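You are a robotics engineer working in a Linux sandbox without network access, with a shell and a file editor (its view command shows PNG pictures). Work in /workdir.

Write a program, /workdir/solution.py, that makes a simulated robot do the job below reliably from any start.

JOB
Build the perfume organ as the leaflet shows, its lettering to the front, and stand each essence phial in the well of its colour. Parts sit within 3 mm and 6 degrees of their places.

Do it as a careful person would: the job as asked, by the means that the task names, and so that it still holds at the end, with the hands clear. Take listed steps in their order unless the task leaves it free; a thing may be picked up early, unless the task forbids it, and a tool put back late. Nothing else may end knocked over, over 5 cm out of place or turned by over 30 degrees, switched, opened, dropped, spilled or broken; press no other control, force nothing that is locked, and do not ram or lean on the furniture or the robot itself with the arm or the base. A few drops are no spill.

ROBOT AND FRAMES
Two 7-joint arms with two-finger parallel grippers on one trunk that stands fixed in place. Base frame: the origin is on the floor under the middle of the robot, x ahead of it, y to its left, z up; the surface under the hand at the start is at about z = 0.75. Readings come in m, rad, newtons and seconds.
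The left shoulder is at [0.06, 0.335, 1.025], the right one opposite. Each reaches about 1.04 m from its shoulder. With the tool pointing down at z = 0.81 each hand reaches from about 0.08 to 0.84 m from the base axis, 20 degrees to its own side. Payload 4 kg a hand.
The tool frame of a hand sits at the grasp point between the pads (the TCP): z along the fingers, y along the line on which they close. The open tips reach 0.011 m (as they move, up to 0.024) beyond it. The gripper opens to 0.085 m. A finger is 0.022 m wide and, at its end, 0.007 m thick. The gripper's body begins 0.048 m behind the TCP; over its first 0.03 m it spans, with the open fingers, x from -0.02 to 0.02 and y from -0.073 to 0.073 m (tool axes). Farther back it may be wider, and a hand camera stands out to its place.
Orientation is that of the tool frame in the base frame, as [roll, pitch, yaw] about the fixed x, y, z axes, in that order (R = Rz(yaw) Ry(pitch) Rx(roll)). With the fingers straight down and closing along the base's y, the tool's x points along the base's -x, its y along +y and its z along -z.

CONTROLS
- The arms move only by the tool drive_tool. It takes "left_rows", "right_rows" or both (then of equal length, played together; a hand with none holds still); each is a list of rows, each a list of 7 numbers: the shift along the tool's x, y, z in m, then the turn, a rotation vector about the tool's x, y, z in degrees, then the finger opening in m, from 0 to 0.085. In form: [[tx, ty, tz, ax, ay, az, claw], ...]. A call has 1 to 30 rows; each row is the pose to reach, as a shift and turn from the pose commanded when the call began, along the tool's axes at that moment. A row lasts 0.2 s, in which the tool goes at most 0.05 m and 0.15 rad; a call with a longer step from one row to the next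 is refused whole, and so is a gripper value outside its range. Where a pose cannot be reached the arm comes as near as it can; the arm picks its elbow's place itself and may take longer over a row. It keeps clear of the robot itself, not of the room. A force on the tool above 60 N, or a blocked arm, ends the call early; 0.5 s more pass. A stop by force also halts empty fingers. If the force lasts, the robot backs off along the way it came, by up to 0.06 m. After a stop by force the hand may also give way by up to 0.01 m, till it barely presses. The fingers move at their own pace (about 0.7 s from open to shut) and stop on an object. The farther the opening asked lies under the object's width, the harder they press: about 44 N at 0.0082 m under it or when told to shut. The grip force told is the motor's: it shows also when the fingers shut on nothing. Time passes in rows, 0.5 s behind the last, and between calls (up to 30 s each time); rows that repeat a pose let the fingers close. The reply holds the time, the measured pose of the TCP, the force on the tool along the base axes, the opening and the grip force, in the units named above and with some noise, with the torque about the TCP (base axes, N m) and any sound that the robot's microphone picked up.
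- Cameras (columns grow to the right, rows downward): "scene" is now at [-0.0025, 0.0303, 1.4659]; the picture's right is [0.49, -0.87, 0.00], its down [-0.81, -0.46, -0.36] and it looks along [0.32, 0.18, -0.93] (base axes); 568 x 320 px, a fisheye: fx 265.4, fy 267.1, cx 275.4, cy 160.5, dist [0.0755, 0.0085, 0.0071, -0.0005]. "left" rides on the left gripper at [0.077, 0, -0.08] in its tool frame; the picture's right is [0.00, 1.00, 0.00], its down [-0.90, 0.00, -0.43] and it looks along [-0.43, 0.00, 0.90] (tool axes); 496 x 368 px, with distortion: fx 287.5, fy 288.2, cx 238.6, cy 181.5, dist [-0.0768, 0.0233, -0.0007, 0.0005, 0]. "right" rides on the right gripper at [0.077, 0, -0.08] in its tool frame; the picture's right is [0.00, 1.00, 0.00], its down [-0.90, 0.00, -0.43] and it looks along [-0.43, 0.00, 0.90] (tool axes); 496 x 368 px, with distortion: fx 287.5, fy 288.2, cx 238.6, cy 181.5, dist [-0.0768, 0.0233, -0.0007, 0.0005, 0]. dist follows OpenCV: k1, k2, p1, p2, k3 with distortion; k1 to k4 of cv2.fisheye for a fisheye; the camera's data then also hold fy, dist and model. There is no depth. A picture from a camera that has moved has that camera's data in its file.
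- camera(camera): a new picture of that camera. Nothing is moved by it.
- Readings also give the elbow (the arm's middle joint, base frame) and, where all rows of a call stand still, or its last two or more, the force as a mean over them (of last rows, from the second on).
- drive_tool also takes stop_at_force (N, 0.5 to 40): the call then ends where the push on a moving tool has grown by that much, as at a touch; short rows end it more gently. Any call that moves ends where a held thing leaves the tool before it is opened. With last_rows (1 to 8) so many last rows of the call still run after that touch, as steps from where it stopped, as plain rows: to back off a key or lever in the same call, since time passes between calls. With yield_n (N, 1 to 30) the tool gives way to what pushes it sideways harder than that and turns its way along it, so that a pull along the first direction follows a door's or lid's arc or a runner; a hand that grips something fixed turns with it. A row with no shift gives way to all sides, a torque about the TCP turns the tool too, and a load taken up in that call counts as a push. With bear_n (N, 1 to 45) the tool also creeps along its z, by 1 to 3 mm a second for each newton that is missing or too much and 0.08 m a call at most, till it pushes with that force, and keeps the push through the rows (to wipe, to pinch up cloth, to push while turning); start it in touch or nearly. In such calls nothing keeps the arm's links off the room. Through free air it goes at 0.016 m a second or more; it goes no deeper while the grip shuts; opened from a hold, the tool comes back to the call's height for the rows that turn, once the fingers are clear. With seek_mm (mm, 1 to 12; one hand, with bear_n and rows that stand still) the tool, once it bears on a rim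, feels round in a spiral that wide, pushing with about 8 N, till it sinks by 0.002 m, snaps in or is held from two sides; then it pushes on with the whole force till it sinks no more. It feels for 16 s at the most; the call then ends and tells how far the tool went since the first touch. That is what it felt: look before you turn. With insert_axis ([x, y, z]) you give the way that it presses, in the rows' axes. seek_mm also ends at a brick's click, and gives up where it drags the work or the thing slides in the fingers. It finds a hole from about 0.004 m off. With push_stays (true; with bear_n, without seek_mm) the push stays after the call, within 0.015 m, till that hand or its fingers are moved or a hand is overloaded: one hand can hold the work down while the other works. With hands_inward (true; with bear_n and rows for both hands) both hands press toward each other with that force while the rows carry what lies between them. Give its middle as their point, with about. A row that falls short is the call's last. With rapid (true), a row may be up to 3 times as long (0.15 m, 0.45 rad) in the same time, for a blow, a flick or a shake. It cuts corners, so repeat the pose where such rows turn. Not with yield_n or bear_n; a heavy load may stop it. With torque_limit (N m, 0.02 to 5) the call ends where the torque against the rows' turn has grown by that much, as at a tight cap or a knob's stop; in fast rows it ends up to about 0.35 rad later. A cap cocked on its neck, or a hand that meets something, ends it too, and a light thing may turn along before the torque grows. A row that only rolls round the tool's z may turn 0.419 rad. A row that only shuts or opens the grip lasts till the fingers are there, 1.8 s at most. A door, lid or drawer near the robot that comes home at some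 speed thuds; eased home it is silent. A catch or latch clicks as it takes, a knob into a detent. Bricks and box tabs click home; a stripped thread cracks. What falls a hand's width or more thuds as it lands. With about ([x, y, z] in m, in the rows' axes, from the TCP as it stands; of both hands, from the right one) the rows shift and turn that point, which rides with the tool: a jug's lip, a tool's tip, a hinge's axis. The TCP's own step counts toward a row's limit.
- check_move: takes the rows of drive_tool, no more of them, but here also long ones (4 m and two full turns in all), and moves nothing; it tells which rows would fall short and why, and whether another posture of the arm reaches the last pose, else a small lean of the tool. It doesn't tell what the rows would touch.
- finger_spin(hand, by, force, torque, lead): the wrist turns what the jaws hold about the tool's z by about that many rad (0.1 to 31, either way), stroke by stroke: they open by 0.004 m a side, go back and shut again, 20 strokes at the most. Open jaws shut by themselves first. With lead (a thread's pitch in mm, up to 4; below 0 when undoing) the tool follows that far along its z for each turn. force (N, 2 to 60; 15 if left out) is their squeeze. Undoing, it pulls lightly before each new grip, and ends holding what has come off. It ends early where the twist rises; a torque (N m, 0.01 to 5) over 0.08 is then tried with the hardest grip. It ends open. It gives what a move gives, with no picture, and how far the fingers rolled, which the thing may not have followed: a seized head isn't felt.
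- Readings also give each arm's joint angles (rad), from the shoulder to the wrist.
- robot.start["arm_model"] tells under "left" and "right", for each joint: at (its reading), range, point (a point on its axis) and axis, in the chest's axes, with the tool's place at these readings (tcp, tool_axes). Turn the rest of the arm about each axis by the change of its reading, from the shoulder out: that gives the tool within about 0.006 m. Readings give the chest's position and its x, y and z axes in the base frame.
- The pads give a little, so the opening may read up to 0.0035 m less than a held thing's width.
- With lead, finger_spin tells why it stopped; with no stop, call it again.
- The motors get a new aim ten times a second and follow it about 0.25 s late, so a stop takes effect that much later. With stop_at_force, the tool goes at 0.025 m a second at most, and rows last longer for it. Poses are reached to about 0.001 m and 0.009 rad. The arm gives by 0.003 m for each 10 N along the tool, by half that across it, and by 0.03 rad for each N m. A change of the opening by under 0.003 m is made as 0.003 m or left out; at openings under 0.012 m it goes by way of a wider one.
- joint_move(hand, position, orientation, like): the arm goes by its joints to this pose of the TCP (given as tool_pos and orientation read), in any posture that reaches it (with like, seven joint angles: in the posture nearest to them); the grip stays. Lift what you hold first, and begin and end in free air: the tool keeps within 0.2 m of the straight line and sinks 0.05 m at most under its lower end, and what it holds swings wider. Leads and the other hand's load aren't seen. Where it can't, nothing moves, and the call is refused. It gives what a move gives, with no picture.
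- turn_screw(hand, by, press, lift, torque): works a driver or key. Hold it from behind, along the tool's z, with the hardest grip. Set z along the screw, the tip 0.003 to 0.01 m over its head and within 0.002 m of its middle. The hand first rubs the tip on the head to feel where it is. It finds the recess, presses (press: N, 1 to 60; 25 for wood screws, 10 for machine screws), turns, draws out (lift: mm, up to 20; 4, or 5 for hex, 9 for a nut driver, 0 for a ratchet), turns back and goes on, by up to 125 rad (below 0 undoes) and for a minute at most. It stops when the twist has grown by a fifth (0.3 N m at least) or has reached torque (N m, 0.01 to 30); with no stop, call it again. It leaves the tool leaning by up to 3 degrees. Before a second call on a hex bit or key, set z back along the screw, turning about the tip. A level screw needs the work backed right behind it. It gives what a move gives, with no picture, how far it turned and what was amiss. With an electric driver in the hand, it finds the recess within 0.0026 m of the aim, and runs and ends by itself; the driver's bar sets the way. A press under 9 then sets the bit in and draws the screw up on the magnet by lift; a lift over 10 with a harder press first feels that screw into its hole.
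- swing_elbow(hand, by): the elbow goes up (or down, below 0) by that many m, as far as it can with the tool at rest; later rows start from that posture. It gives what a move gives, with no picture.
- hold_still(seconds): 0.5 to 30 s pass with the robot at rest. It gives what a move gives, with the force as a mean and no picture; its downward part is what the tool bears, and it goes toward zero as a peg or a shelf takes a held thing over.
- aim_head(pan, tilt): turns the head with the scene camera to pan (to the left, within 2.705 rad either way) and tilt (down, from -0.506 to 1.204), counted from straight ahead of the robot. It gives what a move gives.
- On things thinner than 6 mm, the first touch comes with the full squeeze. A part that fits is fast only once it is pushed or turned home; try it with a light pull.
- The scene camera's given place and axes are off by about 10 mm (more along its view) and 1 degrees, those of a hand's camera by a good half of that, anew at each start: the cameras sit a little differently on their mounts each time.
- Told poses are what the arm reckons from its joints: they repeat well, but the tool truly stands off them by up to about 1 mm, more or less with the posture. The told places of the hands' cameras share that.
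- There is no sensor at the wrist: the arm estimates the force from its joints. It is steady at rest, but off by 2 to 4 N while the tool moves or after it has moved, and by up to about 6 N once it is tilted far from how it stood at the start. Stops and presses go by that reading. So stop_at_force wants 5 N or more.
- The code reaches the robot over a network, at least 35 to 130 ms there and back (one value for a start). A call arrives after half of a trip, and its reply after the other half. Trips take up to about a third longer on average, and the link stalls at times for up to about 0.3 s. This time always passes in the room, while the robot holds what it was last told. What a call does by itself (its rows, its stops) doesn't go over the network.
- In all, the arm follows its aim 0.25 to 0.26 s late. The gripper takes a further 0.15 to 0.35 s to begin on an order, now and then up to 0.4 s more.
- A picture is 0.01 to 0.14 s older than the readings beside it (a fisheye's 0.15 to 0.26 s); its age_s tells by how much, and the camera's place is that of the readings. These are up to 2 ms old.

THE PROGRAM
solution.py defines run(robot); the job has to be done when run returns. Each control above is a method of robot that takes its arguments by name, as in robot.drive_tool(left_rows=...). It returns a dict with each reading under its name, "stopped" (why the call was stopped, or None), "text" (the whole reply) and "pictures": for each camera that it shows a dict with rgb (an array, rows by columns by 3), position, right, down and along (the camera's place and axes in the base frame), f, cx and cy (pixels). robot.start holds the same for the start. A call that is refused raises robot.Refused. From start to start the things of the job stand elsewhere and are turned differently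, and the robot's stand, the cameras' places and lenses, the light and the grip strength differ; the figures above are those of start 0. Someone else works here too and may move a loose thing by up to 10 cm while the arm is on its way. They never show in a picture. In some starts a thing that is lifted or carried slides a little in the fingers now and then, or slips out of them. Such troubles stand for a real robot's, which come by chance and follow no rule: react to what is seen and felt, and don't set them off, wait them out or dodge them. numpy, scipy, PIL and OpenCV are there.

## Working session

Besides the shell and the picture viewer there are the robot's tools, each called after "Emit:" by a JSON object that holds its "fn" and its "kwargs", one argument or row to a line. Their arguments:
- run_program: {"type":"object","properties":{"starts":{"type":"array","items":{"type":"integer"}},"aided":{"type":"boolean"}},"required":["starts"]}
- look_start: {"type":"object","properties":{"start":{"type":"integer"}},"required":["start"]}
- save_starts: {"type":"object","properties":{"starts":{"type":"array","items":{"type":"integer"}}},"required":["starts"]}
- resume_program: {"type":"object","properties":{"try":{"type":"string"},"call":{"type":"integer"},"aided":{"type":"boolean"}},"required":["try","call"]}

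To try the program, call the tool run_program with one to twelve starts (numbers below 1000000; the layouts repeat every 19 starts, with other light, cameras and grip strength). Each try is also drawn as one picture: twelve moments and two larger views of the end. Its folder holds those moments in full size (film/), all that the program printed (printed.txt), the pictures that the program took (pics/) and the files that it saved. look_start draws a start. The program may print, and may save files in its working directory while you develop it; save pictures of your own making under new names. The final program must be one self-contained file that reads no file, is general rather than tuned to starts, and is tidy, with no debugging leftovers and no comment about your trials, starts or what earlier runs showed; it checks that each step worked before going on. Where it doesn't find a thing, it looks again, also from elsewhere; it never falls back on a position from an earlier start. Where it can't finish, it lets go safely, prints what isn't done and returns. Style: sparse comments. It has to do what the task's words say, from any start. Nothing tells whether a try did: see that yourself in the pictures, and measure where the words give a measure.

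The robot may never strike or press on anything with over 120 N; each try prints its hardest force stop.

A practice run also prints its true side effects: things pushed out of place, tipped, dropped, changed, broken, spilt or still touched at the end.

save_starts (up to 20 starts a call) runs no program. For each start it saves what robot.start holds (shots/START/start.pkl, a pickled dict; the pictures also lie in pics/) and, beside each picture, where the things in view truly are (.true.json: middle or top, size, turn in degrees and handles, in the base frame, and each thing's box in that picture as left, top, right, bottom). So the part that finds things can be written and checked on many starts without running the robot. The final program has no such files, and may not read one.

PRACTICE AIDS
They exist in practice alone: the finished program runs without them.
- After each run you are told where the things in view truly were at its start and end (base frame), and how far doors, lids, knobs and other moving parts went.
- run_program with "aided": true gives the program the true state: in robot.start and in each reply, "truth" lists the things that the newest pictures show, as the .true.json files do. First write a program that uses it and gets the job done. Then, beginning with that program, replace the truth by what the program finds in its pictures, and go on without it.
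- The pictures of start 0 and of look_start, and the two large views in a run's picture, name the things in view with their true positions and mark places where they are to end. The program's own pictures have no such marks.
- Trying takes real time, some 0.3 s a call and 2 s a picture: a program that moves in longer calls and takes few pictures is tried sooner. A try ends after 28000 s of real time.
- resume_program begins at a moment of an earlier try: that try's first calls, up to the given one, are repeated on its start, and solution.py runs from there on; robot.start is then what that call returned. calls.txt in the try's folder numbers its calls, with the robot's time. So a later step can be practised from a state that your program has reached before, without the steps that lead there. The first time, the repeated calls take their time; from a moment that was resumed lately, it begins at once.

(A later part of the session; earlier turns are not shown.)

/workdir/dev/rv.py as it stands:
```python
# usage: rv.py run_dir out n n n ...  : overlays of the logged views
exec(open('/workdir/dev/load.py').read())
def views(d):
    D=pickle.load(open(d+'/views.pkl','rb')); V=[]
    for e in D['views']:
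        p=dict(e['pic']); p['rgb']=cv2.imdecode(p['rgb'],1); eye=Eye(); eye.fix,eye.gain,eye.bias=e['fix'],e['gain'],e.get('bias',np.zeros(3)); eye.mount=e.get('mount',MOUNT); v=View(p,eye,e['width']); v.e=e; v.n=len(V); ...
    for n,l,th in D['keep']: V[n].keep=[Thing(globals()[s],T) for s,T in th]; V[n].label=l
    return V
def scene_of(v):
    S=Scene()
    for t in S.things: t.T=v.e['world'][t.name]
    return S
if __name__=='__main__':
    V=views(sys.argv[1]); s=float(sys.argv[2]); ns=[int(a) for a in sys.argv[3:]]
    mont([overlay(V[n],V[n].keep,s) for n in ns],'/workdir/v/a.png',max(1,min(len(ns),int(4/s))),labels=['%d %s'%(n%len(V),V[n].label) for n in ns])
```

Emit:
{"fn": "run_program", "kwargs": {
  "starts": [135,138,140,141,142,143,144,145,146,147,148,149]
}}

```text
start 135: the program ran to its end; ended at 1055 s after 560 calls; force stops 0; side effects: none; picture: runs/043_start135/film.png
truly, at the start (base frame, m): organ base middle [0.388, 0.052, 0.77], turned -89.0 degrees; stepped cheek middle [0.482, -0.264, 0.845], turned -179.0 degrees; stepped cheek middle [0.534, -0.263, 0.845], turned -179.0 degrees; green tier middle [0.373, 0.342, 0.767], turned -89.0 degrees; brown essence phial middle [0.371, -0.33, 0.788], turned 118.0 degrees; black essence phial middle [0.309, -0.262, 0.788], turned -133.0 degrees; teal essence phial middle [0.424, -0.201, 0.788], turned -42.0 degrees; grey essence phial middle [0.374, -0.141, 0.788], turned -133.0 degrees; pink tier middle [0.449, 0.344, 0.767], turned -89.0 degrees; red essence phial middle [0.307, -0.144, 0.788], turned -159.0 degrees; purple essence phial middle [0.427, -0.319, 0.788], turned -16.0 degrees; pink essence phial middle [0.366, -0.202, 0.788], turned -94.0 degrees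; blue essence phial middle [0.311, -0.321, 0.788], turned -120.0 degrees; cream tier middle [0.237, 0.344, 0.765], turned 84.0 degrees; yellow essence phial middle [0.425, -0.26, 0.788], turned -29.0 degrees; green essence phial middle [0.367, -0.261, 0.788], turned -81.0 degrees
truly, at the end (base frame, m): organ base middle [0.388, 0.052, 0.77], turned -89.0 degrees; stepped cheek middle [0.407, 0.165, 0.859], turned -89.0 degrees; stepped cheek middle [0.412, -0.059, 0.859], turned -89.0 degrees; green tier middle [0.353, 0.052, 0.801], turned -89.0 degrees; brown essence phial middle [0.351, 0.127, 0.826], turned -90.0 degrees; black essence phial middle [0.352, 0.077, 0.826], turned 21.0 degrees; teal essence phial middle [0.353, 0.027, 0.826], turned 91.0 degrees; grey essence phial middle [0.354, -0.024, 0.826], turned 76.0 degrees; pink tier middle [0.4, 0.053, 0.833], turned -89.0 degrees; red essence phial middle [0.399, 0.128, 0.858], turned 76.0 degrees; purple essence phial middle [0.399, 0.078, 0.858], turned 135.0 degrees; pink essence phial middle [0.401, 0.028, 0.858], turned 54.0 degrees; blue essence phial middle [0.402, -0.022, 0.858], turned 33.0 degrees; cream tier middle [0.448, 0.054, 0.865], turned -88.0 degrees; yellow essence phial middle [0.446, 0.129, 0.89], turned 121.0 degrees; green essence phial middle [0.447, 0.079, 0.89], turned 74.0 degrees
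the strip pot slipped out of the fingers
The perfume organ is built and filled.
calls 560 sim 1054.5 pics 168 real 1316

start 138: the program ran to its end; ended at 1762 s after 690 calls; force stops 0; side effects: none; picture: runs/043_start138/film.png
truly, at the start (base frame, m): organ base middle [0.488, 0.1, 0.77], turned -90.0 degrees; stepped cheek middle [0.576, -0.218, 0.845], turned -180.0 degrees; stepped cheek middle [0.628, -0.218, 0.845], turned -180.0 degrees; green tier middle [0.479, 0.39, 0.767], turned -90.0 degrees; brown essence phial middle [0.461, -0.272, 0.788], turned -69.0 degrees; black essence phial middle [0.393, -0.203, 0.788], turned -111.0 degrees; teal essence phial middle [0.519, -0.154, 0.788], turned -43.0 degrees; grey essence phial middle [0.461, -0.095, 0.788], turned -108.0 degrees; pink tier middle [0.555, 0.39, 0.767], turned -90.0 degrees; red essence phial middle [0.403, -0.095, 0.788], turned -160.0 degrees; purple essence phial middle [0.519, -0.272, 0.788], turned -17.0 degrees; pink essence phial middle [0.461, -0.154, 0.788], turned -95.0 degrees; blue essence phial middle [0.403, -0.272, 0.788], turned -121.0 degrees; cream tier middle [0.403, 0.39, 0.767], turned -90.0 degrees; yellow essence phial middle [0.519, -0.213, 0.788], turned -30.0 degrees; green essence phial middle [0.461, -0.213, 0.788], turned -82.0 degrees
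truly, at the end (base frame, m): organ base middle [0.488, 0.1, 0.77], turned -90.0 degrees; stepped cheek middle [0.509, 0.204, 0.859], turned -90.0 degrees; stepped cheek middle [0.509, -0.015, 0.859], turned -90.0 degrees; green tier middle [0.452, 0.099, 0.802], turned -90.0 degrees; brown essence phial middle [0.461, -0.272, 0.788], turned -69.0 degrees; black essence phial middle [0.393, -0.203, 0.788], turned -111.0 degrees; teal essence phial middle [0.519, -0.154, 0.788], turned -43.0 degrees; grey essence phial middle [0.461, -0.095, 0.788], turned -108.0 degrees; pink tier middle [0.5, 0.258, 0.822], turned -102.0 degrees; red essence phial middle [0.403, -0.095, 0.788], turned -160.0 degrees; purple essence phial middle [0.519, -0.272, 0.788], turned -17.0 degrees; pink essence phial middle [0.461, -0.154, 0.788], turned -95.0 degrees; blue essence phial middle [0.403, -0.272, 0.788], turned -121.0 degrees; cream tier middle [0.403, 0.39, 0.767], turned -90.0 degrees; yellow essence phial middle [0.519, -0.213, 0.788], turned -30.0 degrees; green essence phial middle [0.461, -0.213, 0.788], turned -82.0 degrees
the pink tier slipped out of the fingers
Not in place: left cheek, right cheek, green tier, pink tier, cream tier, crest, yellow phial, green phial, white phial, orange phial, red phial, purple phial, pink phial, blue phial, brown phial, black phial, teal phial, grey phial, strip pot
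calls 690 sim 1761.7 pics 272 real 2186

start 140: the program ran to its end; ended at 1025 s after 528 calls; force stops 0; side effects: none; picture: runs/043_start140/film.png
truly, at the start (base frame, m): organ base middle [0.488, 0.1, 0.77], turned -90.0 degrees; stepped cheek middle [0.576, -0.218, 0.845], turned 180.0 degrees; stepped cheek middle [0.628, -0.218, 0.845], turned 180.0 degrees; green tier middle [0.479, 0.39, 0.767], turned -90.0 degrees; brown essence phial middle [0.456, -0.288, 0.788], turned 96.0 degrees; black essence phial middle [0.403, -0.213, 0.788], turned -134.0 degrees; teal essence phial middle [0.519, -0.154, 0.788], turned -43.0 degrees; grey essence phial middle [0.461, -0.095, 0.788], turned -108.0 degrees; pink tier middle [0.555, 0.39, 0.767], turned -90.0 degrees; red essence phial middle [0.403, -0.095, 0.788], turned -160.0 degrees; purple essence phial middle [0.519, -0.272, 0.788], turned -17.0 degrees; pink essence phial middle [0.458, -0.17, 0.788], turned 177.0 degrees; blue essence phial middle [0.403, -0.272, 0.788], turned -121.0 degrees; cream tier middle [0.37, 0.399, 0.767], turned -99.0 degrees; yellow essence phial middle [0.519, -0.213, 0.788], turned -30.0 degrees; green essence phial middle [0.461, -0.213, 0.788], turned -82.0 degrees
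truly, at the end (base frame, m): organ base middle [0.488, 0.1, 0.77], turned -90.0 degrees; stepped cheek middle [0.51, -0.012, 0.859], turned -90.0 degrees; stepped cheek middle [0.51, 0.212, 0.859], turned -90.0 degrees; green tier middle [0.453, 0.1, 0.801], turned -90.0 degrees; brown essence phial middle [0.453, 0.175, 0.826], turned -113.0 degrees; black essence phial middle [0.453, 0.126, 0.826], turned -5.0 degrees; teal essence phial middle [0.453, 0.076, 0.826], turned 100.0 degrees; grey essence phial middle [0.453, 0.025, 0.826], turned 43.0 degrees; pink tier middle [0.501, 0.1, 0.833], turned -90.0 degrees; red essence phial middle [0.501, 0.175, 0.858], turned 51.0 degrees; purple essence phial middle [0.5, 0.125, 0.858], turned 132.0 degrees; pink essence phial middle [0.501, 0.076, 0.858], turned -34.0 degrees; blue essence phial middle [0.501, 0.025, 0.858], turned 35.0 degrees; cream tier middle [0.548, 0.1, 0.865], turned -90.0 degrees; yellow essence phial middle [0.548, 0.175, 0.89], turned 60.0 degrees; green essence phial middle [0.547, 0.125, 0.89], turned 165.0 degrees
the green tier is not where it was
the strip pot needs a look from all sides
The perfume organ is built and filled.
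calls 528 sim 1024.9 pics 168 real 1291

start 141: the program ran to its end; ended at 957 s after 514 calls; force stops 0; side effects: none; picture: runs/043_start141/film.png
truly, at the start (base frame, m): organ base middle [0.488, 0.1, 0.77], turned -90.0 degrees; stepped cheek middle [0.576, -0.218, 0.845], turned -180.0 degrees; stepped cheek middle [0.628, -0.218, 0.845], turned -180.0 degrees; green tier middle [0.494, 0.395, 0.767], turned -90.0 degrees; brown essence phial middle [0.464, -0.289, 0.788], turned -139.0 degrees; black essence phial middle [0.403, -0.213, 0.788], turned -134.0 degrees; teal essence phial middle [0.519, -0.154, 0.788], turned -43.0 degrees; grey essence phial middle [0.461, -0.095, 0.788], turned -108.0 degrees; pink tier middle [0.555, 0.39, 0.767], turned -90.0 degrees; red essence phial middle [0.403, -0.095, 0.788], turned -160.0 degrees; purple essence phial middle [0.519, -0.272, 0.788], turned -17.0 degrees; pink essence phial middle [0.461, -0.154, 0.788], turned -95.0 degrees; blue essence phial middle [0.403, -0.272, 0.788], turned -121.0 degrees; cream tier middle [0.403, 0.39, 0.767], turned -90.0 degrees; yellow essence phial middle [0.519, -0.213, 0.788], turned -30.0 degrees; green essence phial middle [0.461, -0.213, 0.788], turned -82.0 degrees
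truly, at the end (base frame, m): organ base middle [0.488, 0.1, 0.77], turned -90.0 degrees; stepped cheek middle [0.509, -0.012, 0.859], turned -90.0 degrees; stepped cheek middle [0.509, 0.212, 0.859], turned -90.0 degrees; green tier middle [0.452, 0.1, 0.801], turned -90.0 degrees; brown essence phial middle [0.452, 0.174, 0.826], turned 11.0 degrees; black essence phial middle [0.452, 0.125, 0.826], turned 15.0 degrees; teal essence phial middle [0.452, 0.075, 0.826], turned 104.0 degrees; grey essence phial middle [0.452, 0.025, 0.826], turned 112.0 degrees; pink tier middle [0.5, 0.1, 0.833], turned -90.0 degrees; red essence phial middle [0.5, 0.175, 0.858], turned 52.0 degrees; purple essence phial middle [0.5, 0.125, 0.858], turned 134.0 degrees; pink essence phial middle [0.5, 0.075, 0.858], turned 55.0 degrees; blue essence phial middle [0.501, 0.025, 0.858], turned 31.0 degrees; cream tier middle [0.548, 0.099, 0.865], turned -90.0 degrees; yellow essence phial middle [0.548, 0.175, 0.89], turned 61.0 degrees; green essence phial middle [0.548, 0.125, 0.89], turned 7.0 degrees
The perfume organ is built and filled.
calls 514 sim 957.0 pics 154 real 1247

start 142: the program ran to its end; ended at 891 s after 495 calls; force stops 0; side effects: none; picture: runs/043_start142/film.png
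truly, at the start (base frame, m): organ base middle [0.442, -0.001, 0.77], turned -90.0 degrees; stepped cheek middle [0.531, -0.318, 0.845], turned -180.0 degrees; stepped cheek middle [0.583, -0.318, 0.845], turned -180.0 degrees; green tier middle [0.433, 0.289, 0.767], turned -90.0 degrees; brown essence phial middle [0.416, -0.373, 0.788], turned -69.0 degrees; black essence phial middle [0.358, -0.314, 0.788], turned -134.0 degrees; teal essence phial middle [0.474, -0.254, 0.788], turned -43.0 degrees; grey essence phial middle [0.416, -0.196, 0.788], turned -108.0 degrees; pink tier middle [0.509, 0.29, 0.767], turned -90.0 degrees; red essence phial middle [0.358, -0.196, 0.788], turned -160.0 degrees; purple essence phial middle [0.474, -0.372, 0.788], turned -17.0 degrees; pink essence phial middle [0.416, -0.255, 0.788], turned -95.0 degrees; blue essence phial middle [0.342, -0.36, 0.788], turned -167.0 degrees; cream tier middle [0.347, 0.308, 0.767], turned -90.0 degrees; yellow essence phial middle [0.474, -0.313, 0.788], turned -30.0 degrees; green essence phial middle [0.416, -0.314, 0.788], turned -82.0 degrees
truly, at the end (base frame, m): organ base middle [0.443, 0.0, 0.77], turned -90.0 degrees; stepped cheek middle [0.463, 0.112, 0.859], turned -90.0 degrees; stepped cheek middle [0.463, -0.112, 0.859], turned -90.0 degrees; green tier middle [0.407, -0.001, 0.801], turned -90.0 degrees; brown essence phial middle [0.407, 0.075, 0.826], turned 81.0 degrees; black essence phial middle [0.406, 0.025, 0.826], turned 16.0 degrees; teal essence phial middle [0.407, -0.026, 0.826], turned 106.0 degrees; grey essence phial middle [0.407, -0.076, 0.826], turned 35.0 degrees; pink tier middle [0.455, -0.001, 0.833], turned -90.0 degrees; red essence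 phial middle [0.456, 0.075, 0.858], turned -11.0 degrees; purple essence phial middle [0.455, 0.024, 0.858], turned 135.0 degrees; pink essence phial middle [0.454, -0.025, 0.858], turned 48.0 degrees; blue essence phial middle [0.455, -0.076, 0.858], turned -17.0 degrees; cream tier middle [0.503, -0.001, 0.865], turned -90.0 degrees; yellow essence phial middle [0.503, 0.074, 0.89], turned 120.0 degrees; green essence phial middle [0.502, 0.024, 0.89], turned 73.0 degrees
The perfume organ is built and filled.
calls 495 sim 891.0 pics 154 real 1215

start 143: the program ran to its end; ended at 975 s after 511 calls; force stops 0; side effects: none; picture: runs/043_start143/film.png
truly, at the start (base frame, m): organ base middle [0.488, 0.15, 0.77], turned -90.0 degrees; stepped cheek middle [0.576, -0.168, 0.845], turned 180.0 degrees; stepped cheek middle [0.628, -0.168, 0.845], turned 180.0 degrees; green tier middle [0.479, 0.44, 0.767], turned -90.0 degrees; brown essence phial middle [0.461, -0.222, 0.788], turned -69.0 degrees; black essence phial middle [0.403, -0.163, 0.788], turned -134.0 degrees; teal essence phial middle [0.519, -0.104, 0.788], turned -43.0 degrees; grey essence phial middle [0.461, -0.045, 0.788], turned -108.0 degrees; pink tier middle [0.555, 0.44, 0.767], turned -90.0 degrees; red essence phial middle [0.384, -0.047, 0.788], turned -61.0 degrees; purple essence phial middle [0.519, -0.222, 0.788], turned -17.0 degrees; pink essence phial middle [0.461, -0.104, 0.788], turned -95.0 degrees; blue essence phial middle [0.403, -0.222, 0.788], turned -121.0 degrees; cream tier middle [0.328, 0.212, 0.758], turned 88.0 degrees; yellow essence phial middle [0.519, -0.163, 0.788], turned -30.0 degrees; green essence phial middle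 [0.461, -0.163, 0.788], turned -82.0 degrees
truly, at the end (base frame, m): organ base middle [0.488, 0.15, 0.77], turned -90.0 degrees; stepped cheek middle [0.509, 0.038, 0.859], turned -90.0 degrees; stepped cheek middle [0.509, 0.262, 0.859], turned -90.0 degrees; green tier middle [0.453, 0.15, 0.801], turned -90.0 degrees; brown essence phial middle [0.453, 0.224, 0.826], turned 23.0 degrees; black essence phial middle [0.453, 0.175, 0.826], turned 81.0 degrees; teal essence phial middle [0.453, 0.124, 0.826], turned 86.0 degrees; grey essence phial middle [0.453, 0.074, 0.826], turned 122.0 degrees; pink tier middle [0.5, 0.15, 0.833], turned -90.0 degrees; red essence phial middle [0.5, 0.225, 0.858], turned 159.0 degrees; purple essence phial middle [0.5, 0.175, 0.858], turned 129.0 degrees; pink essence phial middle [0.5, 0.125, 0.858], turned 114.0 degrees; blue essence phial middle [0.501, 0.075, 0.858], turned 26.0 degrees; cream tier middle [0.548, 0.15, 0.865], turned -90.0 degrees; yellow essence phial middle [0.547, 0.225, 0.89], turned 60.0 degrees; green essence phial middle [0.548, 0.175, 0.89], turned 8.0 degrees
The perfume organ is built and filled.
calls 511 sim 975.0 pics 154 real 1266

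start 144: the program ran to its end; ended at 835 s after 472 calls; force stops 0; side effects: none; picture: runs/043_start144/film.png
truly, at the start (base frame, m): organ base middle [0.408, 0.011, 0.77], turned 175.0 degrees; stepped cheek middle [0.526, -0.318, 0.845], turned 180.0 degrees; stepped cheek middle [0.578, -0.318, 0.845], turned 180.0 degrees; green tier middle [0.429, 0.29, 0.767], turned -90.0 degrees; brown essence phial middle [0.399, -0.389, 0.788], turned 4.0 degrees; black essence phial middle [0.335, -0.313, 0.788], turned -164.0 degrees; teal essence phial middle [0.469, -0.254, 0.788], turned -43.0 degrees; grey essence phial middle [0.411, -0.195, 0.788], turned -108.0 degrees; pink tier middle [0.505, 0.29, 0.767], turned -90.0 degrees; red essence phial middle [0.353, -0.195, 0.788], turned -160.0 degrees; purple essence phial middle [0.466, -0.383, 0.788], turned 88.0 degrees; pink essence phial middle [0.411, -0.254, 0.788], turned -95.0 degrees; blue essence phial middle [0.353, -0.372, 0.788], turned -121.0 degrees; cream tier middle [0.353, 0.29, 0.767], turned -90.0 degrees; yellow essence phial middle [0.463, -0.332, 0.788], turned -162.0 degrees; green essence phial middle [0.411, -0.313, 0.788], turned -82.0 degrees
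truly, at the end (base frame, m): organ base middle [0.408, 0.011, 0.77], turned 175.0 degrees; stepped cheek middle [0.518, -0.02, 0.859], turned 175.0 degrees; stepped cheek middle [0.295, -0.001, 0.859], turned 175.0 degrees; green tier middle [0.412, 0.046, 0.801], turned 175.0 degrees; brown essence phial middle [0.487, 0.04, 0.826], turned 59.0 degrees; black essence phial middle [0.437, 0.045, 0.826], turned -105.0 degrees; teal essence phial middle [0.387, 0.049, 0.826], turned 16.0 degrees; grey essence phial middle [0.337, 0.054, 0.826], turned -55.0 degrees; pink tier middle [0.407, -0.001, 0.833], turned 175.0 degrees; red essence phial middle [0.481, -0.007, 0.858], turned -112.0 degrees; purple essence phial middle [0.432, -0.002, 0.858], turned 143.0 degrees; pink essence phial middle [0.383, 0.002, 0.858], turned -40.0 degrees; blue essence phial middle [0.332, 0.006, 0.858], turned -36.0 degrees; cream tier middle [0.403, -0.049, 0.865], turned 175.0 degrees; yellow essence phial middle [0.477, -0.055, 0.89], turned -138.0 degrees; green essence phial middle [0.428, -0.05, 0.89], turned -26.0 degrees
The perfume organ is built and filled.
calls 472 sim 834.9 pics 154 real 1167

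start 145: the program ran to its end; ended at 898 s after 496 calls; force stops 0; side effects: none; picture: runs/043_start145/film.png
truly, at the start (base frame, m): organ base middle [0.383, 0.148, 0.77], turned -91.0 degrees; stepped cheek middle [0.464, -0.172, 0.845], turned 179.0 degrees; stepped cheek middle [0.516, -0.173, 0.845], turned 179.0 degrees; green tier middle [0.381, 0.438, 0.767], turned -91.0 degrees; brown essence phial middle [0.348, -0.224, 0.788], turned -70.0 degrees; black essence phial middle [0.275, -0.165, 0.788], turned -89.0 degrees; teal essence phial middle [0.408, -0.107, 0.788], turned -44.0 degrees; grey essence phial middle [0.352, -0.047, 0.788], turned -109.0 degrees; pink tier middle [0.457, 0.436, 0.767], turned -91.0 degrees; red essence phial middle [0.294, -0.045, 0.788], turned -161.0 degrees; purple essence phial middle [0.406, -0.225, 0.788], turned -18.0 degrees; pink essence phial middle [0.346, -0.117, 0.788], turned -137.0 degrees; blue essence phial middle [0.29, -0.222, 0.788], turned -122.0 degrees; cream tier middle [0.305, 0.439, 0.767], turned -91.0 degrees; yellow essence phial middle [0.407, -0.166, 0.788], turned -31.0 degrees; green essence phial middle [0.349, -0.165, 0.788], turned -83.0 degrees
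truly, at the end (base frame, m): organ base middle [0.383, 0.148, 0.77], turned -91.0 degrees; stepped cheek middle [0.407, 0.26, 0.859], turned -91.0 degrees; stepped cheek middle [0.401, 0.036, 0.859], turned -91.0 degrees; green tier middle [0.347, 0.149, 0.801], turned -92.0 degrees; brown essence phial middle [0.349, 0.223, 0.826], turned 138.0 degrees; black essence phial middle [0.348, 0.174, 0.826], turned 57.0 degrees; teal essence phial middle [0.345, 0.124, 0.826], turned 102.0 degrees; grey essence phial middle [0.344, 0.073, 0.826], turned 17.0 degrees; pink tier middle [0.395, 0.147, 0.833], turned -92.0 degrees; red essence phial middle [0.396, 0.222, 0.858], turned 48.0 degrees; purple essence phial middle [0.395, 0.172, 0.858], turned 130.0 degrees; pink essence phial middle [0.394, 0.122, 0.858], turned 9.0 degrees; blue essence phial middle [0.392, 0.073, 0.858], turned 25.0 degrees; cream tier middle [0.442, 0.146, 0.865], turned -91.0 degrees; yellow essence phial middle [0.444, 0.221, 0.89], turned 177.0 degrees; green essence phial middle [0.442, 0.172, 0.89], turned 153.0 degrees
The perfume organ is built and filled.
calls 496 sim 898.2 pics 154 real 1205

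start 146: the program ran to its end; ended at 929 s after 510 calls; force stops 0; side effects: none; picture: runs/043_start146/film.png
truly, at the start (base frame, m): organ base middle [0.488, 0.0, 0.77], turned -90.0 degrees; stepped cheek middle [0.576, -0.318, 0.845], turned -180.0 degrees; stepped cheek middle [0.628, -0.318, 0.845], turned -180.0 degrees; green tier middle [0.493, 0.349, 0.767], turned -88.0 degrees; brown essence phial middle [0.461, -0.372, 0.788], turned -69.0 degrees; black essence phial middle [0.403, -0.313, 0.788], turned -134.0 degrees; teal essence phial middle [0.519, -0.254, 0.788], turned -43.0 degrees; grey essence phial middle [0.461, -0.195, 0.788], turned -108.0 degrees; pink tier middle [0.555, 0.29, 0.767], turned -90.0 degrees; red essence phial middle [0.403, -0.195, 0.788], turned -160.0 degrees; purple essence phial middle [0.519, -0.372, 0.788], turned -17.0 degrees; pink essence phial middle [0.461, -0.254, 0.788], turned -95.0 degrees; blue essence phial middle [0.384, -0.371, 0.788], turned 77.0 degrees; cream tier middle [0.406, 0.305, 0.767], turned -92.0 degrees; yellow essence phial middle [0.519, -0.313, 0.788], turned -30.0 degrees; green essence phial middle [0.461, -0.313, 0.788], turned -82.0 degrees
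truly, at the end (base frame, m): organ base middle [0.488, 0.0, 0.77], turned -90.0 degrees; stepped cheek middle [0.509, -0.112, 0.859], turned -90.0 degrees; stepped cheek middle [0.509, 0.112, 0.859], turned -90.0 degrees; green tier middle [0.452, 0.001, 0.801], turned -90.0 degrees; brown essence phial middle [0.452, 0.076, 0.826], turned 81.0 degrees; black essence phial middle [0.452, 0.026, 0.826], turned 16.0 degrees; teal essence phial middle [0.452, -0.024, 0.826], turned 107.0 degrees; grey essence phial middle [0.453, -0.074, 0.826], turned 37.0 degrees; pink tier middle [0.5, 0.0, 0.833], turned -90.0 degrees; red essence phial middle [0.5, 0.076, 0.858], turned -14.0 degrees; purple essence phial middle [0.5, 0.026, 0.858], turned 133.0 degrees; pink essence phial middle [0.499, -0.025, 0.858], turned 54.0 degrees; blue essence phial middle [0.499, -0.075, 0.858], turned -133.0 degrees; cream tier middle [0.547, 0.0, 0.865], turned -90.0 degrees; yellow essence phial middle [0.547, 0.074, 0.89], turned 119.0 degrees; green essence phial middle [0.547, 0.025, 0.89], turned 67.0 degrees
the crest is not where it was
The perfume organ is built and filled.
calls 510 sim 929.2 pics 163 real 1236

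start 147: the program ran to its end; ended at 1217 s after 608 calls; force stops 0; side effects: none; picture: runs/043_start147/film.png
truly, at the start (base frame, m): organ base middle [0.538, 0.15, 0.77], turned -90.0 degrees; stepped cheek middle [0.626, -0.168, 0.845], turned 180.0 degrees; stepped cheek middle [0.678, -0.168, 0.845], turned 180.0 degrees; green tier middle [0.529, 0.44, 0.767], turned -90.0 degrees; brown essence phial middle [0.524, -0.235, 0.788], turned -79.0 degrees; black essence phial middle [0.453, -0.163, 0.788], turned -134.0 degrees; teal essence phial middle [0.56, -0.095, 0.788], turned -38.0 degrees; grey essence phial middle [0.511, -0.045, 0.788], turned -108.0 degrees; pink tier middle [0.607, 0.504, 0.767], turned -88.0 degrees; red essence phial middle [0.453, -0.045, 0.788], turned -160.0 degrees; purple essence phial middle [0.569, -0.222, 0.788], turned -17.0 degrees; pink essence phial middle [0.511, -0.104, 0.788], turned -95.0 degrees; blue essence phial middle [0.441, -0.218, 0.788], turned -64.0 degrees; cream tier middle [0.453, 0.44, 0.767], turned -90.0 degrees; yellow essence phial middle [0.569, -0.163, 0.788], turned -30.0 degrees; green essence phial middle [0.511, -0.163, 0.788], turned -82.0 degrees
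truly, at the end (base frame, m): organ base middle [0.538, 0.15, 0.77], turned -90.0 degrees; stepped cheek middle [0.559, 0.262, 0.859], turned -90.0 degrees; stepped cheek middle [0.559, 0.038, 0.859], turned -90.0 degrees; green tier middle [0.502, 0.149, 0.801], turned -90.0 degrees; brown essence phial middle [0.502, 0.224, 0.826], turned 42.0 degrees; black essence phial middle [0.502, 0.174, 0.826], turned 75.0 degrees; teal essence phial middle [0.501, 0.125, 0.826], turned 32.0 degrees; grey essence phial middle [0.502, 0.075, 0.826], turned 105.0 degrees; pink tier middle [0.55, 0.149, 0.833], turned -90.0 degrees; red essence phial middle [0.55, 0.224, 0.858], turned 75.0 degrees; purple essence phial middle [0.55, 0.174, 0.858], turned 103.0 degrees; pink essence phial middle [0.55, 0.124, 0.858], turned 113.0 degrees; blue essence phial middle [0.548, 0.075, 0.858], turned 84.0 degrees; cream tier middle [0.598, 0.149, 0.865], turned -90.0 degrees; yellow essence phial middle [0.599, 0.224, 0.89], turned 45.0 degrees; green essence phial middle [0.597, 0.174, 0.89], turned 8.0 degrees
the left cheek slipped out of the fingers
the pink tier slipped out of the fingers
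the cream tier is not where it was
The perfume organ is built and filled.
calls 608 sim 1217.0 pics 189 real 1435

start 148: the program ran to its end; ended at 967 s after 519 calls; force stops 0; side effects: none; picture: runs/043_start148/film.png
truly, at the start (base frame, m): organ base middle [0.538, 0.05, 0.77], turned -90.0 degrees; stepped cheek middle [0.626, -0.268, 0.845], turned 180.0 degrees; stepped cheek middle [0.678, -0.268, 0.845], turned 180.0 degrees; green tier middle [0.529, 0.34, 0.767], turned -90.0 degrees; brown essence phial middle [0.511, -0.322, 0.788], turned -69.0 degrees; black essence phial middle [0.453, -0.263, 0.788], turned -134.0 degrees; teal essence phial middle [0.569, -0.204, 0.788], turned -43.0 degrees; grey essence phial middle [0.511, -0.145, 0.788], turned -108.0 degrees; pink tier middle [0.605, 0.34, 0.767], turned -90.0 degrees; red essence phial middle [0.453, -0.145, 0.788], turned -160.0 degrees; purple essence phial middle [0.569, -0.322, 0.788], turned -17.0 degrees; pink essence phial middle [0.511, -0.204, 0.788], turned -95.0 degrees; blue essence phial middle [0.453, -0.322, 0.788], turned -121.0 degrees; cream tier middle [0.453, 0.34, 0.767], turned -90.0 degrees; yellow essence phial middle [0.569, -0.263, 0.788], turned -30.0 degrees; green essence phial middle [0.504, -0.277, 0.788], turned 171.0 degrees
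truly, at the end (base frame, m): organ base middle [0.538, 0.05, 0.77], turned -90.0 degrees; stepped cheek middle [0.559, -0.062, 0.859], turned -90.0 degrees; stepped cheek middle [0.559, 0.162, 0.859], turned -90.0 degrees; green tier middle [0.502, 0.05, 0.801], turned -90.0 degrees; brown essence phial middle [0.502, 0.125, 0.826], turned 81.0 degrees; black essence phial middle [0.502, 0.076, 0.826], turned -8.0 degrees; teal essence phial middle [0.502, 0.025, 0.826], turned 101.0 degrees; grey essence phial middle [0.502, -0.025, 0.826], turned 44.0 degrees; pink tier middle [0.55, 0.05, 0.833], turned -90.0 degrees; red essence phial middle [0.551, 0.125, 0.858], turned 50.0 degrees; purple essence phial middle [0.551, 0.075, 0.858], turned 132.0 degrees; pink essence phial middle [0.55, 0.025, 0.858], turned 54.0 degrees; blue essence phial middle [0.55, -0.025, 0.858], turned 29.0 degrees; cream tier middle [0.598, 0.05, 0.865], turned -90.0 degrees; yellow essence phial middle [0.598, 0.125, 0.89], turned 29.0 degrees; green essence phial middle [0.598, 0.075, 0.89], turned -130.0 degrees
the strip pot needs a look from all sides
The perfume organ is built and filled.
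calls 519 sim 966.5 pics 160 real 1272

start 149: the program ran to its end; ended at 991 s after 522 calls; force stops 0; side effects: none; picture: runs/043_start149/film.png
truly, at the start (base frame, m): organ base middle [0.388, 0.05, 0.77], turned -90.0 degrees; stepped cheek middle [0.476, -0.268, 0.845], turned -180.0 degrees; stepped cheek middle [0.528, -0.268, 0.845], turned -180.0 degrees; green tier middle [0.379, 0.34, 0.767], turned -90.0 degrees; brown essence phial middle [0.361, -0.322, 0.788], turned -69.0 degrees; black essence phial middle [0.303, -0.263, 0.788], turned -134.0 degrees; teal essence phial middle [0.419, -0.204, 0.788], turned -43.0 degrees; grey essence phial middle [0.361, -0.145, 0.788], turned -108.0 degrees; pink tier middle [0.455, 0.34, 0.767], turned -90.0 degrees; red essence phial middle [0.303, -0.145, 0.788], turned -160.0 degrees; purple essence phial middle [0.419, -0.322, 0.788], turned -17.0 degrees; pink essence phial middle [0.361, -0.217, 0.788], turned 102.0 degrees; blue essence phial middle [0.303, -0.322, 0.788], turned -121.0 degrees; cream tier middle [0.303, 0.34, 0.767], turned -90.0 degrees; yellow essence phial middle [0.419, -0.263, 0.788], turned -30.0 degrees; green essence phial middle [0.361, -0.263, 0.788], turned -82.0 degrees
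truly, at the end (base frame, m): organ base middle [0.388, 0.05, 0.77], turned -90.0 degrees; stepped cheek middle [0.409, 0.162, 0.859], turned -90.0 degrees; stepped cheek middle [0.409, -0.062, 0.859], turned -90.0 degrees; green tier middle [0.353, 0.05, 0.801], turned -90.0 degrees; brown essence phial middle [0.352, 0.125, 0.826], turned 78.0 degrees; black essence phial middle [0.352, 0.075, 0.826], turned 16.0 degrees; teal essence phial middle [0.352, 0.025, 0.826], turned 89.0 degrees; grey essence phial middle [0.352, -0.025, 0.826], turned 113.0 degrees; pink tier middle [0.401, 0.05, 0.833], turned -90.0 degrees; red essence phial middle [0.401, 0.125, 0.858], turned -15.0 degrees; purple essence phial middle [0.4, 0.074, 0.858], turned 134.0 degrees; pink essence phial middle [0.402, 0.024, 0.858], turned -105.0 degrees; blue essence phial middle [0.401, -0.025, 0.858], turned 29.0 degrees; cream tier middle [0.449, 0.05, 0.865], turned -90.0 degrees; yellow essence phial middle [0.448, 0.125, 0.89], turned 122.0 degrees; green essence phial middle [0.448, 0.075, 0.89], turned 40.0 degrees
the left cheek slipped out of the fingers
The perfume organ is built and filled.
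calls 522 sim 990.5 pics 163 real 1254
```

```bash
cd /workdir && grep -n "" runs/043_start138/log.txt | sed -n '26,140p' | grep -v "  nb " | cut -c1-160 | tail -75
```

```text
66: hand 46 0.99 0.98 107 [ 0.  -0.  -0.  -0.   0.2  1.1]
67: seat 0.96 46 [-0.4 -0.2  0.1  0.   0.   0.2]
68: hand 47 1.00 1.00 107 [ 0.  -0.  -0.  -0.   0.8  0.3]
69: high 1.1 [ 0.2  0.6  0.7 -1.8 -2.9 -6.9]
70: in [-0.1  0.6  0.9 -1.5 -2.7 -7.1] [ 0.3 -2.3  1.3] stopped in row 19 
71:  confirm green tier [48] 0.99 0.98 212 hue 0.2 [ 0.8 -0.2  0.7 -0.8  0.1 -7.5]
72:pink tier left 3.3 call 129
73:  confirm pink tier [49] 1.00 1.00 215 hue 0.1 [ 0.4 -0.8  0.8 -1.   0.  -0.2]
74:  confirm pink tier [50] 1.00 1.00 177 hue 0.2 [-0.3  0.1  0.4 -0.7  0.1  0.1]
75:  confirm pink tier [51] 1.00 1.00 139 hue 0.1 [ 0.   0.  -0.3  0.2  0.2  0.6]
76: grip 43.9 [-0.9 -0.4  1.6]
77:  SOUND 139 ['heard: thud']
78:TROUBLE 140 ('the pink tier slipped out of the fingers',) None
79:   refit | 0.42 0.30 2775 [ 0.5  0.3  0.7 -6.  11.  -0.1] | 0.44 0.35 2784 [-0.2  0.7  1.5 -0.3 27.7 -2.4]
80:  confirm base [52, 53, 54, 55, 56, 57] 0.42 0.30 2775 hue 0.0 [ 0.3 -0.5  0.7 11.   6.  -0.2]
81:  confirm cream tier [52, 53, 54, 55, 56, 57] 1.00 1.00 1002 hue 0.1 [-0.1 -0.5  0.7  1.8  1.2  0.7]
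82:  confirm crest [52, 53, 54, 55, 56, 57] 0.81 0.78 922 hue 0.1 [-0.1 -0.4  0.9  0.4  4.2  1.2]
83: sweep for base [0.5 0.1 0.8]
84:  confirm orange phial [58, 59, 60, 61, 62, 63] 0.79 0.76 377 hue 0.6 [ 0.2 -0.5  0.4 -2.9 -1.1  0. ]
85:  confirm red phial [58, 59, 60, 61, 62, 63] 0.91 0.87 258 hue 0.0 [ 0.5 -0.3 -0.1 -2.7  1.8  0. ]
86:  confirm teal phial [58, 59, 60, 61, 62, 63] 0.88 0.82 150 hue 0.4 [ 0.5 -0.4 -0.1 -1.8  0.7  0. ]
87:  confirm grey phial [58, 59, 60, 61, 62, 63] 0.78 0.73 251 hue 0.1 [ 0.5 -0.2  0.3 -1.5  1.1 -0. ]
88:  confirm cream tier [64, 65, 66, 67, 68, 69, 70, 71, 72, 73, 74, 75] 1.00 1.00 969 hue 0.1 [ 0.2 -0.1  0.3 -1.6  0.6 -0.8]
89:  confirm crest [64, 65, 66, 67, 68, 69, 70, 71, 72, 73, 74, 75] 0.84 0.77 865 hue 0.1 [-0.3 -0.   0.4  1.7 -0.2  0.2]
90:  confirm yellow phial [64, 65, 66, 67, 68, 69, 70, 71, 72, 73, 74, 75] 0.91 0.90 406 hue 0.5 [0.1 0.1 0.1 0.8 0.8 0. ]
91:  confirm green phial [64, 65, 66, 67, 68, 69, 70, 71, 72, 73, 74, 75] 0.84 0.80 286 hue 0.0 [ 0.6  0.4 -0.   1.9  0.4 -0. ]
92:  confirm white phial [64, 65, 66, 67, 68, 69, 70, 71, 72, 73, 74, 75] 0.78 0.74 362 hue 0.0 [ 0.5  0.1 -0.2  0.1  0.4 -0. ]
93:  confirm orange phial [64, 65, 66, 67, 68, 69, 70, 71, 72, 73, 74, 75] 0.92 0.89 522 hue 0.4 [-0.2  0.2 -0.1  0.4 -0.7  0.2]
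94:  confirm red phial [64, 65, 66, 67, 68, 69, 70, 71, 72, 73, 74, 75] 0.90 0.91 426 hue 0.2 [-0.4  0.2  0.1 -0.8  1.4 -0.1]
95:  confirm purple phial [64, 65, 66, 67, 68, 69, 70, 71, 72, 73, 74, 75] 0.85 0.83 342 hue 0.0 [ 0.2  0.3  0.7 -0.2 -0.2  0. ]
96:  confirm pink phial [64, 65, 66, 67, 68, 69, 70, 71, 72, 73, 74, 75] 0.85 0.82 351 hue 0.1 [ 0.6  0.   0.1  0.6 -0.6  0. ]
97:  confirm blue phial [64, 65, 66, 67, 68, 69, 70, 71, 72, 73, 74, 75] 0.87 0.85 332 hue 0.0 [ 0.5  0.3 -0.1 -0.2  0.8 -0. ]
98:   refit | 0.72 0.68 258 [ 0.3  0.6  0.3  1.   0.9 -0. ] | 0.77 0.70 258 [-0.4  0.8  0.2  4.  20.8 -1.3]
99:  confirm brown phial [64, 65, 66, 67, 68, 69, 70, 71, 72, 73, 74, 75] 0.72 0.68 258 hue 0.1 [ 0.3  0.6  0.3  1.   0.9 -0. ]
100:  confirm black phial [64, 65, 66, 67, 68, 69, 70, 71, 72, 73, 74, 75] 0.77 0.74 328 hue 0.1 [ 0.5  0.2 -0.   1.5  1.7  0. ]
101:  confirm teal phial [64, 65, 66, 67, 68, 69, 70, 71, 72, 73, 74, 75] 0.88 0.83 458 hue 0.1 [-0.3  0.2  0.3  0.4 -0.8  0.1]
102:  confirm grey phial [64, 65, 66, 67, 68, 69, 70, 71, 72, 73, 74, 75] 0.84 0.79 430 hue 0.0 [-0.2  0.1 -0.3  0.9 -1.1  0. ]
103:  confirm strip pot [64, 65, 66, 67, 68, 69, 70, 71, 72, 73, 74, 75] 0.88 0.83 233 hue 0.6 [ 0.7  0.2  0.1 -0.4  0.3  0. ]
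104: sweep for base [0.5 0.1 0.8]
105:  confirm orange phial [76, 77, 78, 79, 80, 81] 0.82 0.80 377 hue 0.4 [ 0.4 -0.4 -0.  -3.  -0.5 -0.2]
106:  confirm red phial [76, 77, 78, 79, 80, 81] 0.91 0.87 258 hue 0.0 [ 0.3 -0.4 -0.2 -2.3  0.7  0.3]
107:  confirm teal phial [76, 77, 78, 79, 80, 81] 0.91 0.86 155 hue 0.5 [ 0.4 -0.7 -0.7 -1.6  1.  -0.1]
108:  confirm grey phial [76, 77, 78, 79, 80, 81] 0.81 0.75 251 hue 0.0 [ 0.3 -0.2  0.1 -2.   0.7 -0. ]
109:  confirm cream tier [82, 83, 84, 85, 86, 87, 88, 89, 90, 91, 92, 93] 1.00 1.00 864 hue 0.1 [-0.4  0.1 -0.5 -0.4  0.   0.8]
110:  confirm crest [82, 83, 84, 85, 86, 87, 88, 89, 90, 91, 92, 93] 0.84 0.78 756 hue 0.3 [ 0.4  0.1 -1.6 -0.6  1.9  0.1]
111:  confirm yellow phial [82, 83, 84, 85, 86, 87, 88, 89, 90, 91, 92, 93] 0.89 0.85 330 hue 0.4 [ 0.6  0.3 -0.6  1.  -0.9 -0.1]
112:  confirm green phial [82, 83, 84, 85, 86, 87, 88, 89, 90, 91, 92, 93] 0.85 0.77 395 hue 0.1 [-0.2  0.2 -0.   0.2 -0.5 -0.1]
113:  confirm white phial [82, 83, 84, 85, 86, 87, 88, 89, 90, 91, 92, 93] 0.83 0.80 371 hue 0.0 [ 0.1  0.4 -0.4  0.1 -0.1 -0. ]
114:  confirm orange phial [82, 83, 84, 85, 86, 87, 88, 89, 90, 91, 92, 93] 0.94 0.91 457 hue 0.3 [-0.2  0.6 -0.1  1.2 -2.1  0.9]
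115:  confirm red phial [82, 83, 84, 85, 86, 87, 88, 89, 90, 91, 92, 93] 0.92 0.91 452 hue 0.5 [-0.1  0.4 -0.3  0.9 -1.4  0.3]
116:  confirm purple phial [82, 83, 84, 85, 86, 87, 88, 89, 90, 91, 92, 93] 0.86 0.84 330 hue 0.2 [ 0.3  0.  -0.6 -0.2 -0.9  0. ]
117:  confirm pink phial [82, 83, 84, 85, 86, 87, 88, 89, 90, 91, 92, 93] 0.88 0.85 473 hue 0.1 [-0.   0.3 -0.3  0.8 -0.7  0. ]
118:  confirm blue phial [82, 83, 84, 85, 86, 87, 88, 89, 90, 91, 92, 93] 0.86 0.85 258 hue 0.1 [ 0.2  0.2 -0.3  0.4 -0.1 -0. ]
119:  confirm brown phial [82, 83, 84, 85, 86, 87, 88, 89, 90, 91, 92, 93] 0.83 0.81 342 hue 0.1 [-0.1 -0.1  0.1 -0.1 -1.  -0. ]
120:  confirm black phial [82, 83, 84, 85, 86, 87, 88, 89, 90, 91, 92, 93] 0.76 0.73 318 hue 0.0 [-0.2  0.3 -0.4  1.4 -0.  -0.1]
121:  confirm teal phial [82, 83, 84, 85, 86, 87, 88, 89, 90, 91, 92, 93] 0.89 0.86 435 hue 0.4 [-0.3  0.8  0.6  1.9 -2.   0.3]
122:  confirm grey phial [82, 83, 84, 85, 86, 87, 88, 89, 90, 91, 92, 93] 0.86 0.81 518 hue 0.0 [-0.2  0.3 -0.5 -0.3 -0.6  0.1]
123:  confirm strip pot [82, 83, 84, 85, 86, 87, 88, 89, 90, 91, 92, 93] 0.90 0.89 216 hue 1.3 [-0.   0.1 -0.4  0.1 -0.  -0. ]
124: sweep for base [ 0.7 -0.2  0.8]
125:  confirm yellow phial [94, 95, 96, 97, 98] 0.95 0.92 169 hue 1.1 [-0.3  0.1  0.9  0.2  2.3  0.2]
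126:  confirm teal phial [94, 95, 96, 97, 98] 0.93 0.89 132 hue 0.3 [-0.4  0.9  0.1  0.1  1.5 -0.1]
127:  confirm cream tier [99, 100, 101, 102, 103, 104, 105, 106, 107, 108] 1.00 1.00 536 hue 0.1 [ 0.3 -0.1 -0.3 -0.5  0.2 -0.6]
128:  confirm yellow phial [99, 100, 101, 102, 103, 104, 105, 106, 107, 108] 0.90 0.89 277 hue 0.9 [ 0.1 -0.4 -0.3 -0.7  0.1  0.1]
129:  confirm green phial [99, 100, 101, 102, 103, 104, 105, 106, 107, 108] 0.86 0.84 322 hue 0.1 [ 0.   0.1 -0.2  1.5  0.9  0.1]
130:  confirm white phial [99, 100, 101, 102, 103, 104, 105, 106, 107, 108] 0.85 0.84 453 hue 0.0 [-0.3 -0.3  0.5 -0.3  2.5  0.1]
131:  confirm orange phial [99, 100, 101, 102, 103, 104, 105, 106, 107, 108] 0.93 0.92 386 hue 0.7 [-0.2 -0.2  0.7  0.7  0.4  0.1]
132:  confirm red phial [99, 100, 101, 102, 103, 104, 105, 106, 107, 108] 0.93 0.91 513 hue 0.0 [-0.3 -0.2  0.7 -0.6  2.  -0.5]
133:  confirm purple phial [99, 100, 101, 102, 103, 104, 105, 106, 107, 108] 0.84 0.79 260 hue 0.1 [-0.1  0.1  0.2  0.6  1.4  0. ]
134:  confirm pink phial [99, 100, 101, 102, 103, 104, 105, 106, 107, 108] 0.86 0.84 381 hue 0.2 [ 0.1 -0.2  0.6  0.6  1.9  0.2]
135:  confirm blue phial [99, 100, 101, 102, 103, 104, 105, 106, 107, 108] 0.87 0.85 269 hue 0.3 [-0.2 -0.1  0.2  0.1  1.5  0. ]
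136:  confirm brown phial [99, 100, 101, 102, 103, 104, 105, 106, 107, 108] 0.83 0.79 320 hue 0.1 [-0.1  0.  -0.1  0.1  1.6  0.1]
137:  confirm black phial [99, 100, 101, 102, 103, 104, 105, 106, 107, 108] 0.79 0.73 415 hue 0.1 [-0.3 -0.1 -0.2 -0.3  1.5  0.3]
138:  confirm teal phial [99, 100, 101, 102, 103, 104, 105, 106, 107, 108] 0.87 0.82 365 hue 0.0 [ 0.5 -1.   0.6  1.3  0.1 -0.1]
139:  confirm grey phial [99, 100, 101, 102, 103, 104, 105, 106, 107, 108] 0.79 0.78 434 hue 0.0 [-0.1 -0.1  1.   0.2  0.6 -0.3]
140:  confirm strip pot [99, 100, 101, 102, 103, 104, 105, 106, 107, 108] 0.90 0.88 236 hue 0.3 [-0.1  0.1 -0.1  0.1  0.1 -0. ]
```

View /workdir/runs/043_start138/film.png

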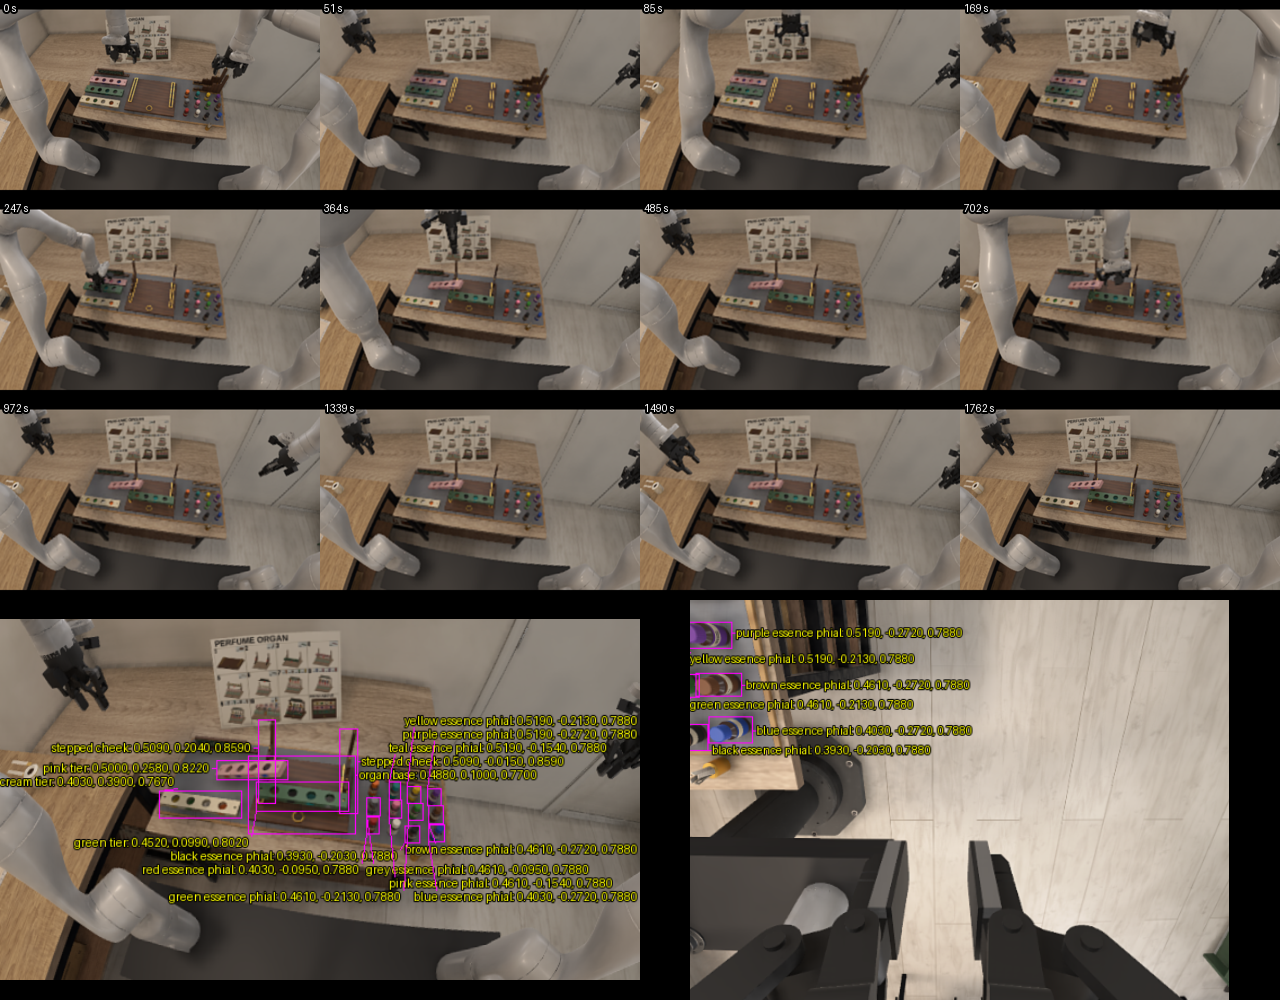

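```bash
cd /workdir && python3 dev/rv.py runs/043_start138 1.3 52 53 54 55 56 57
```

```text
(no output)
```

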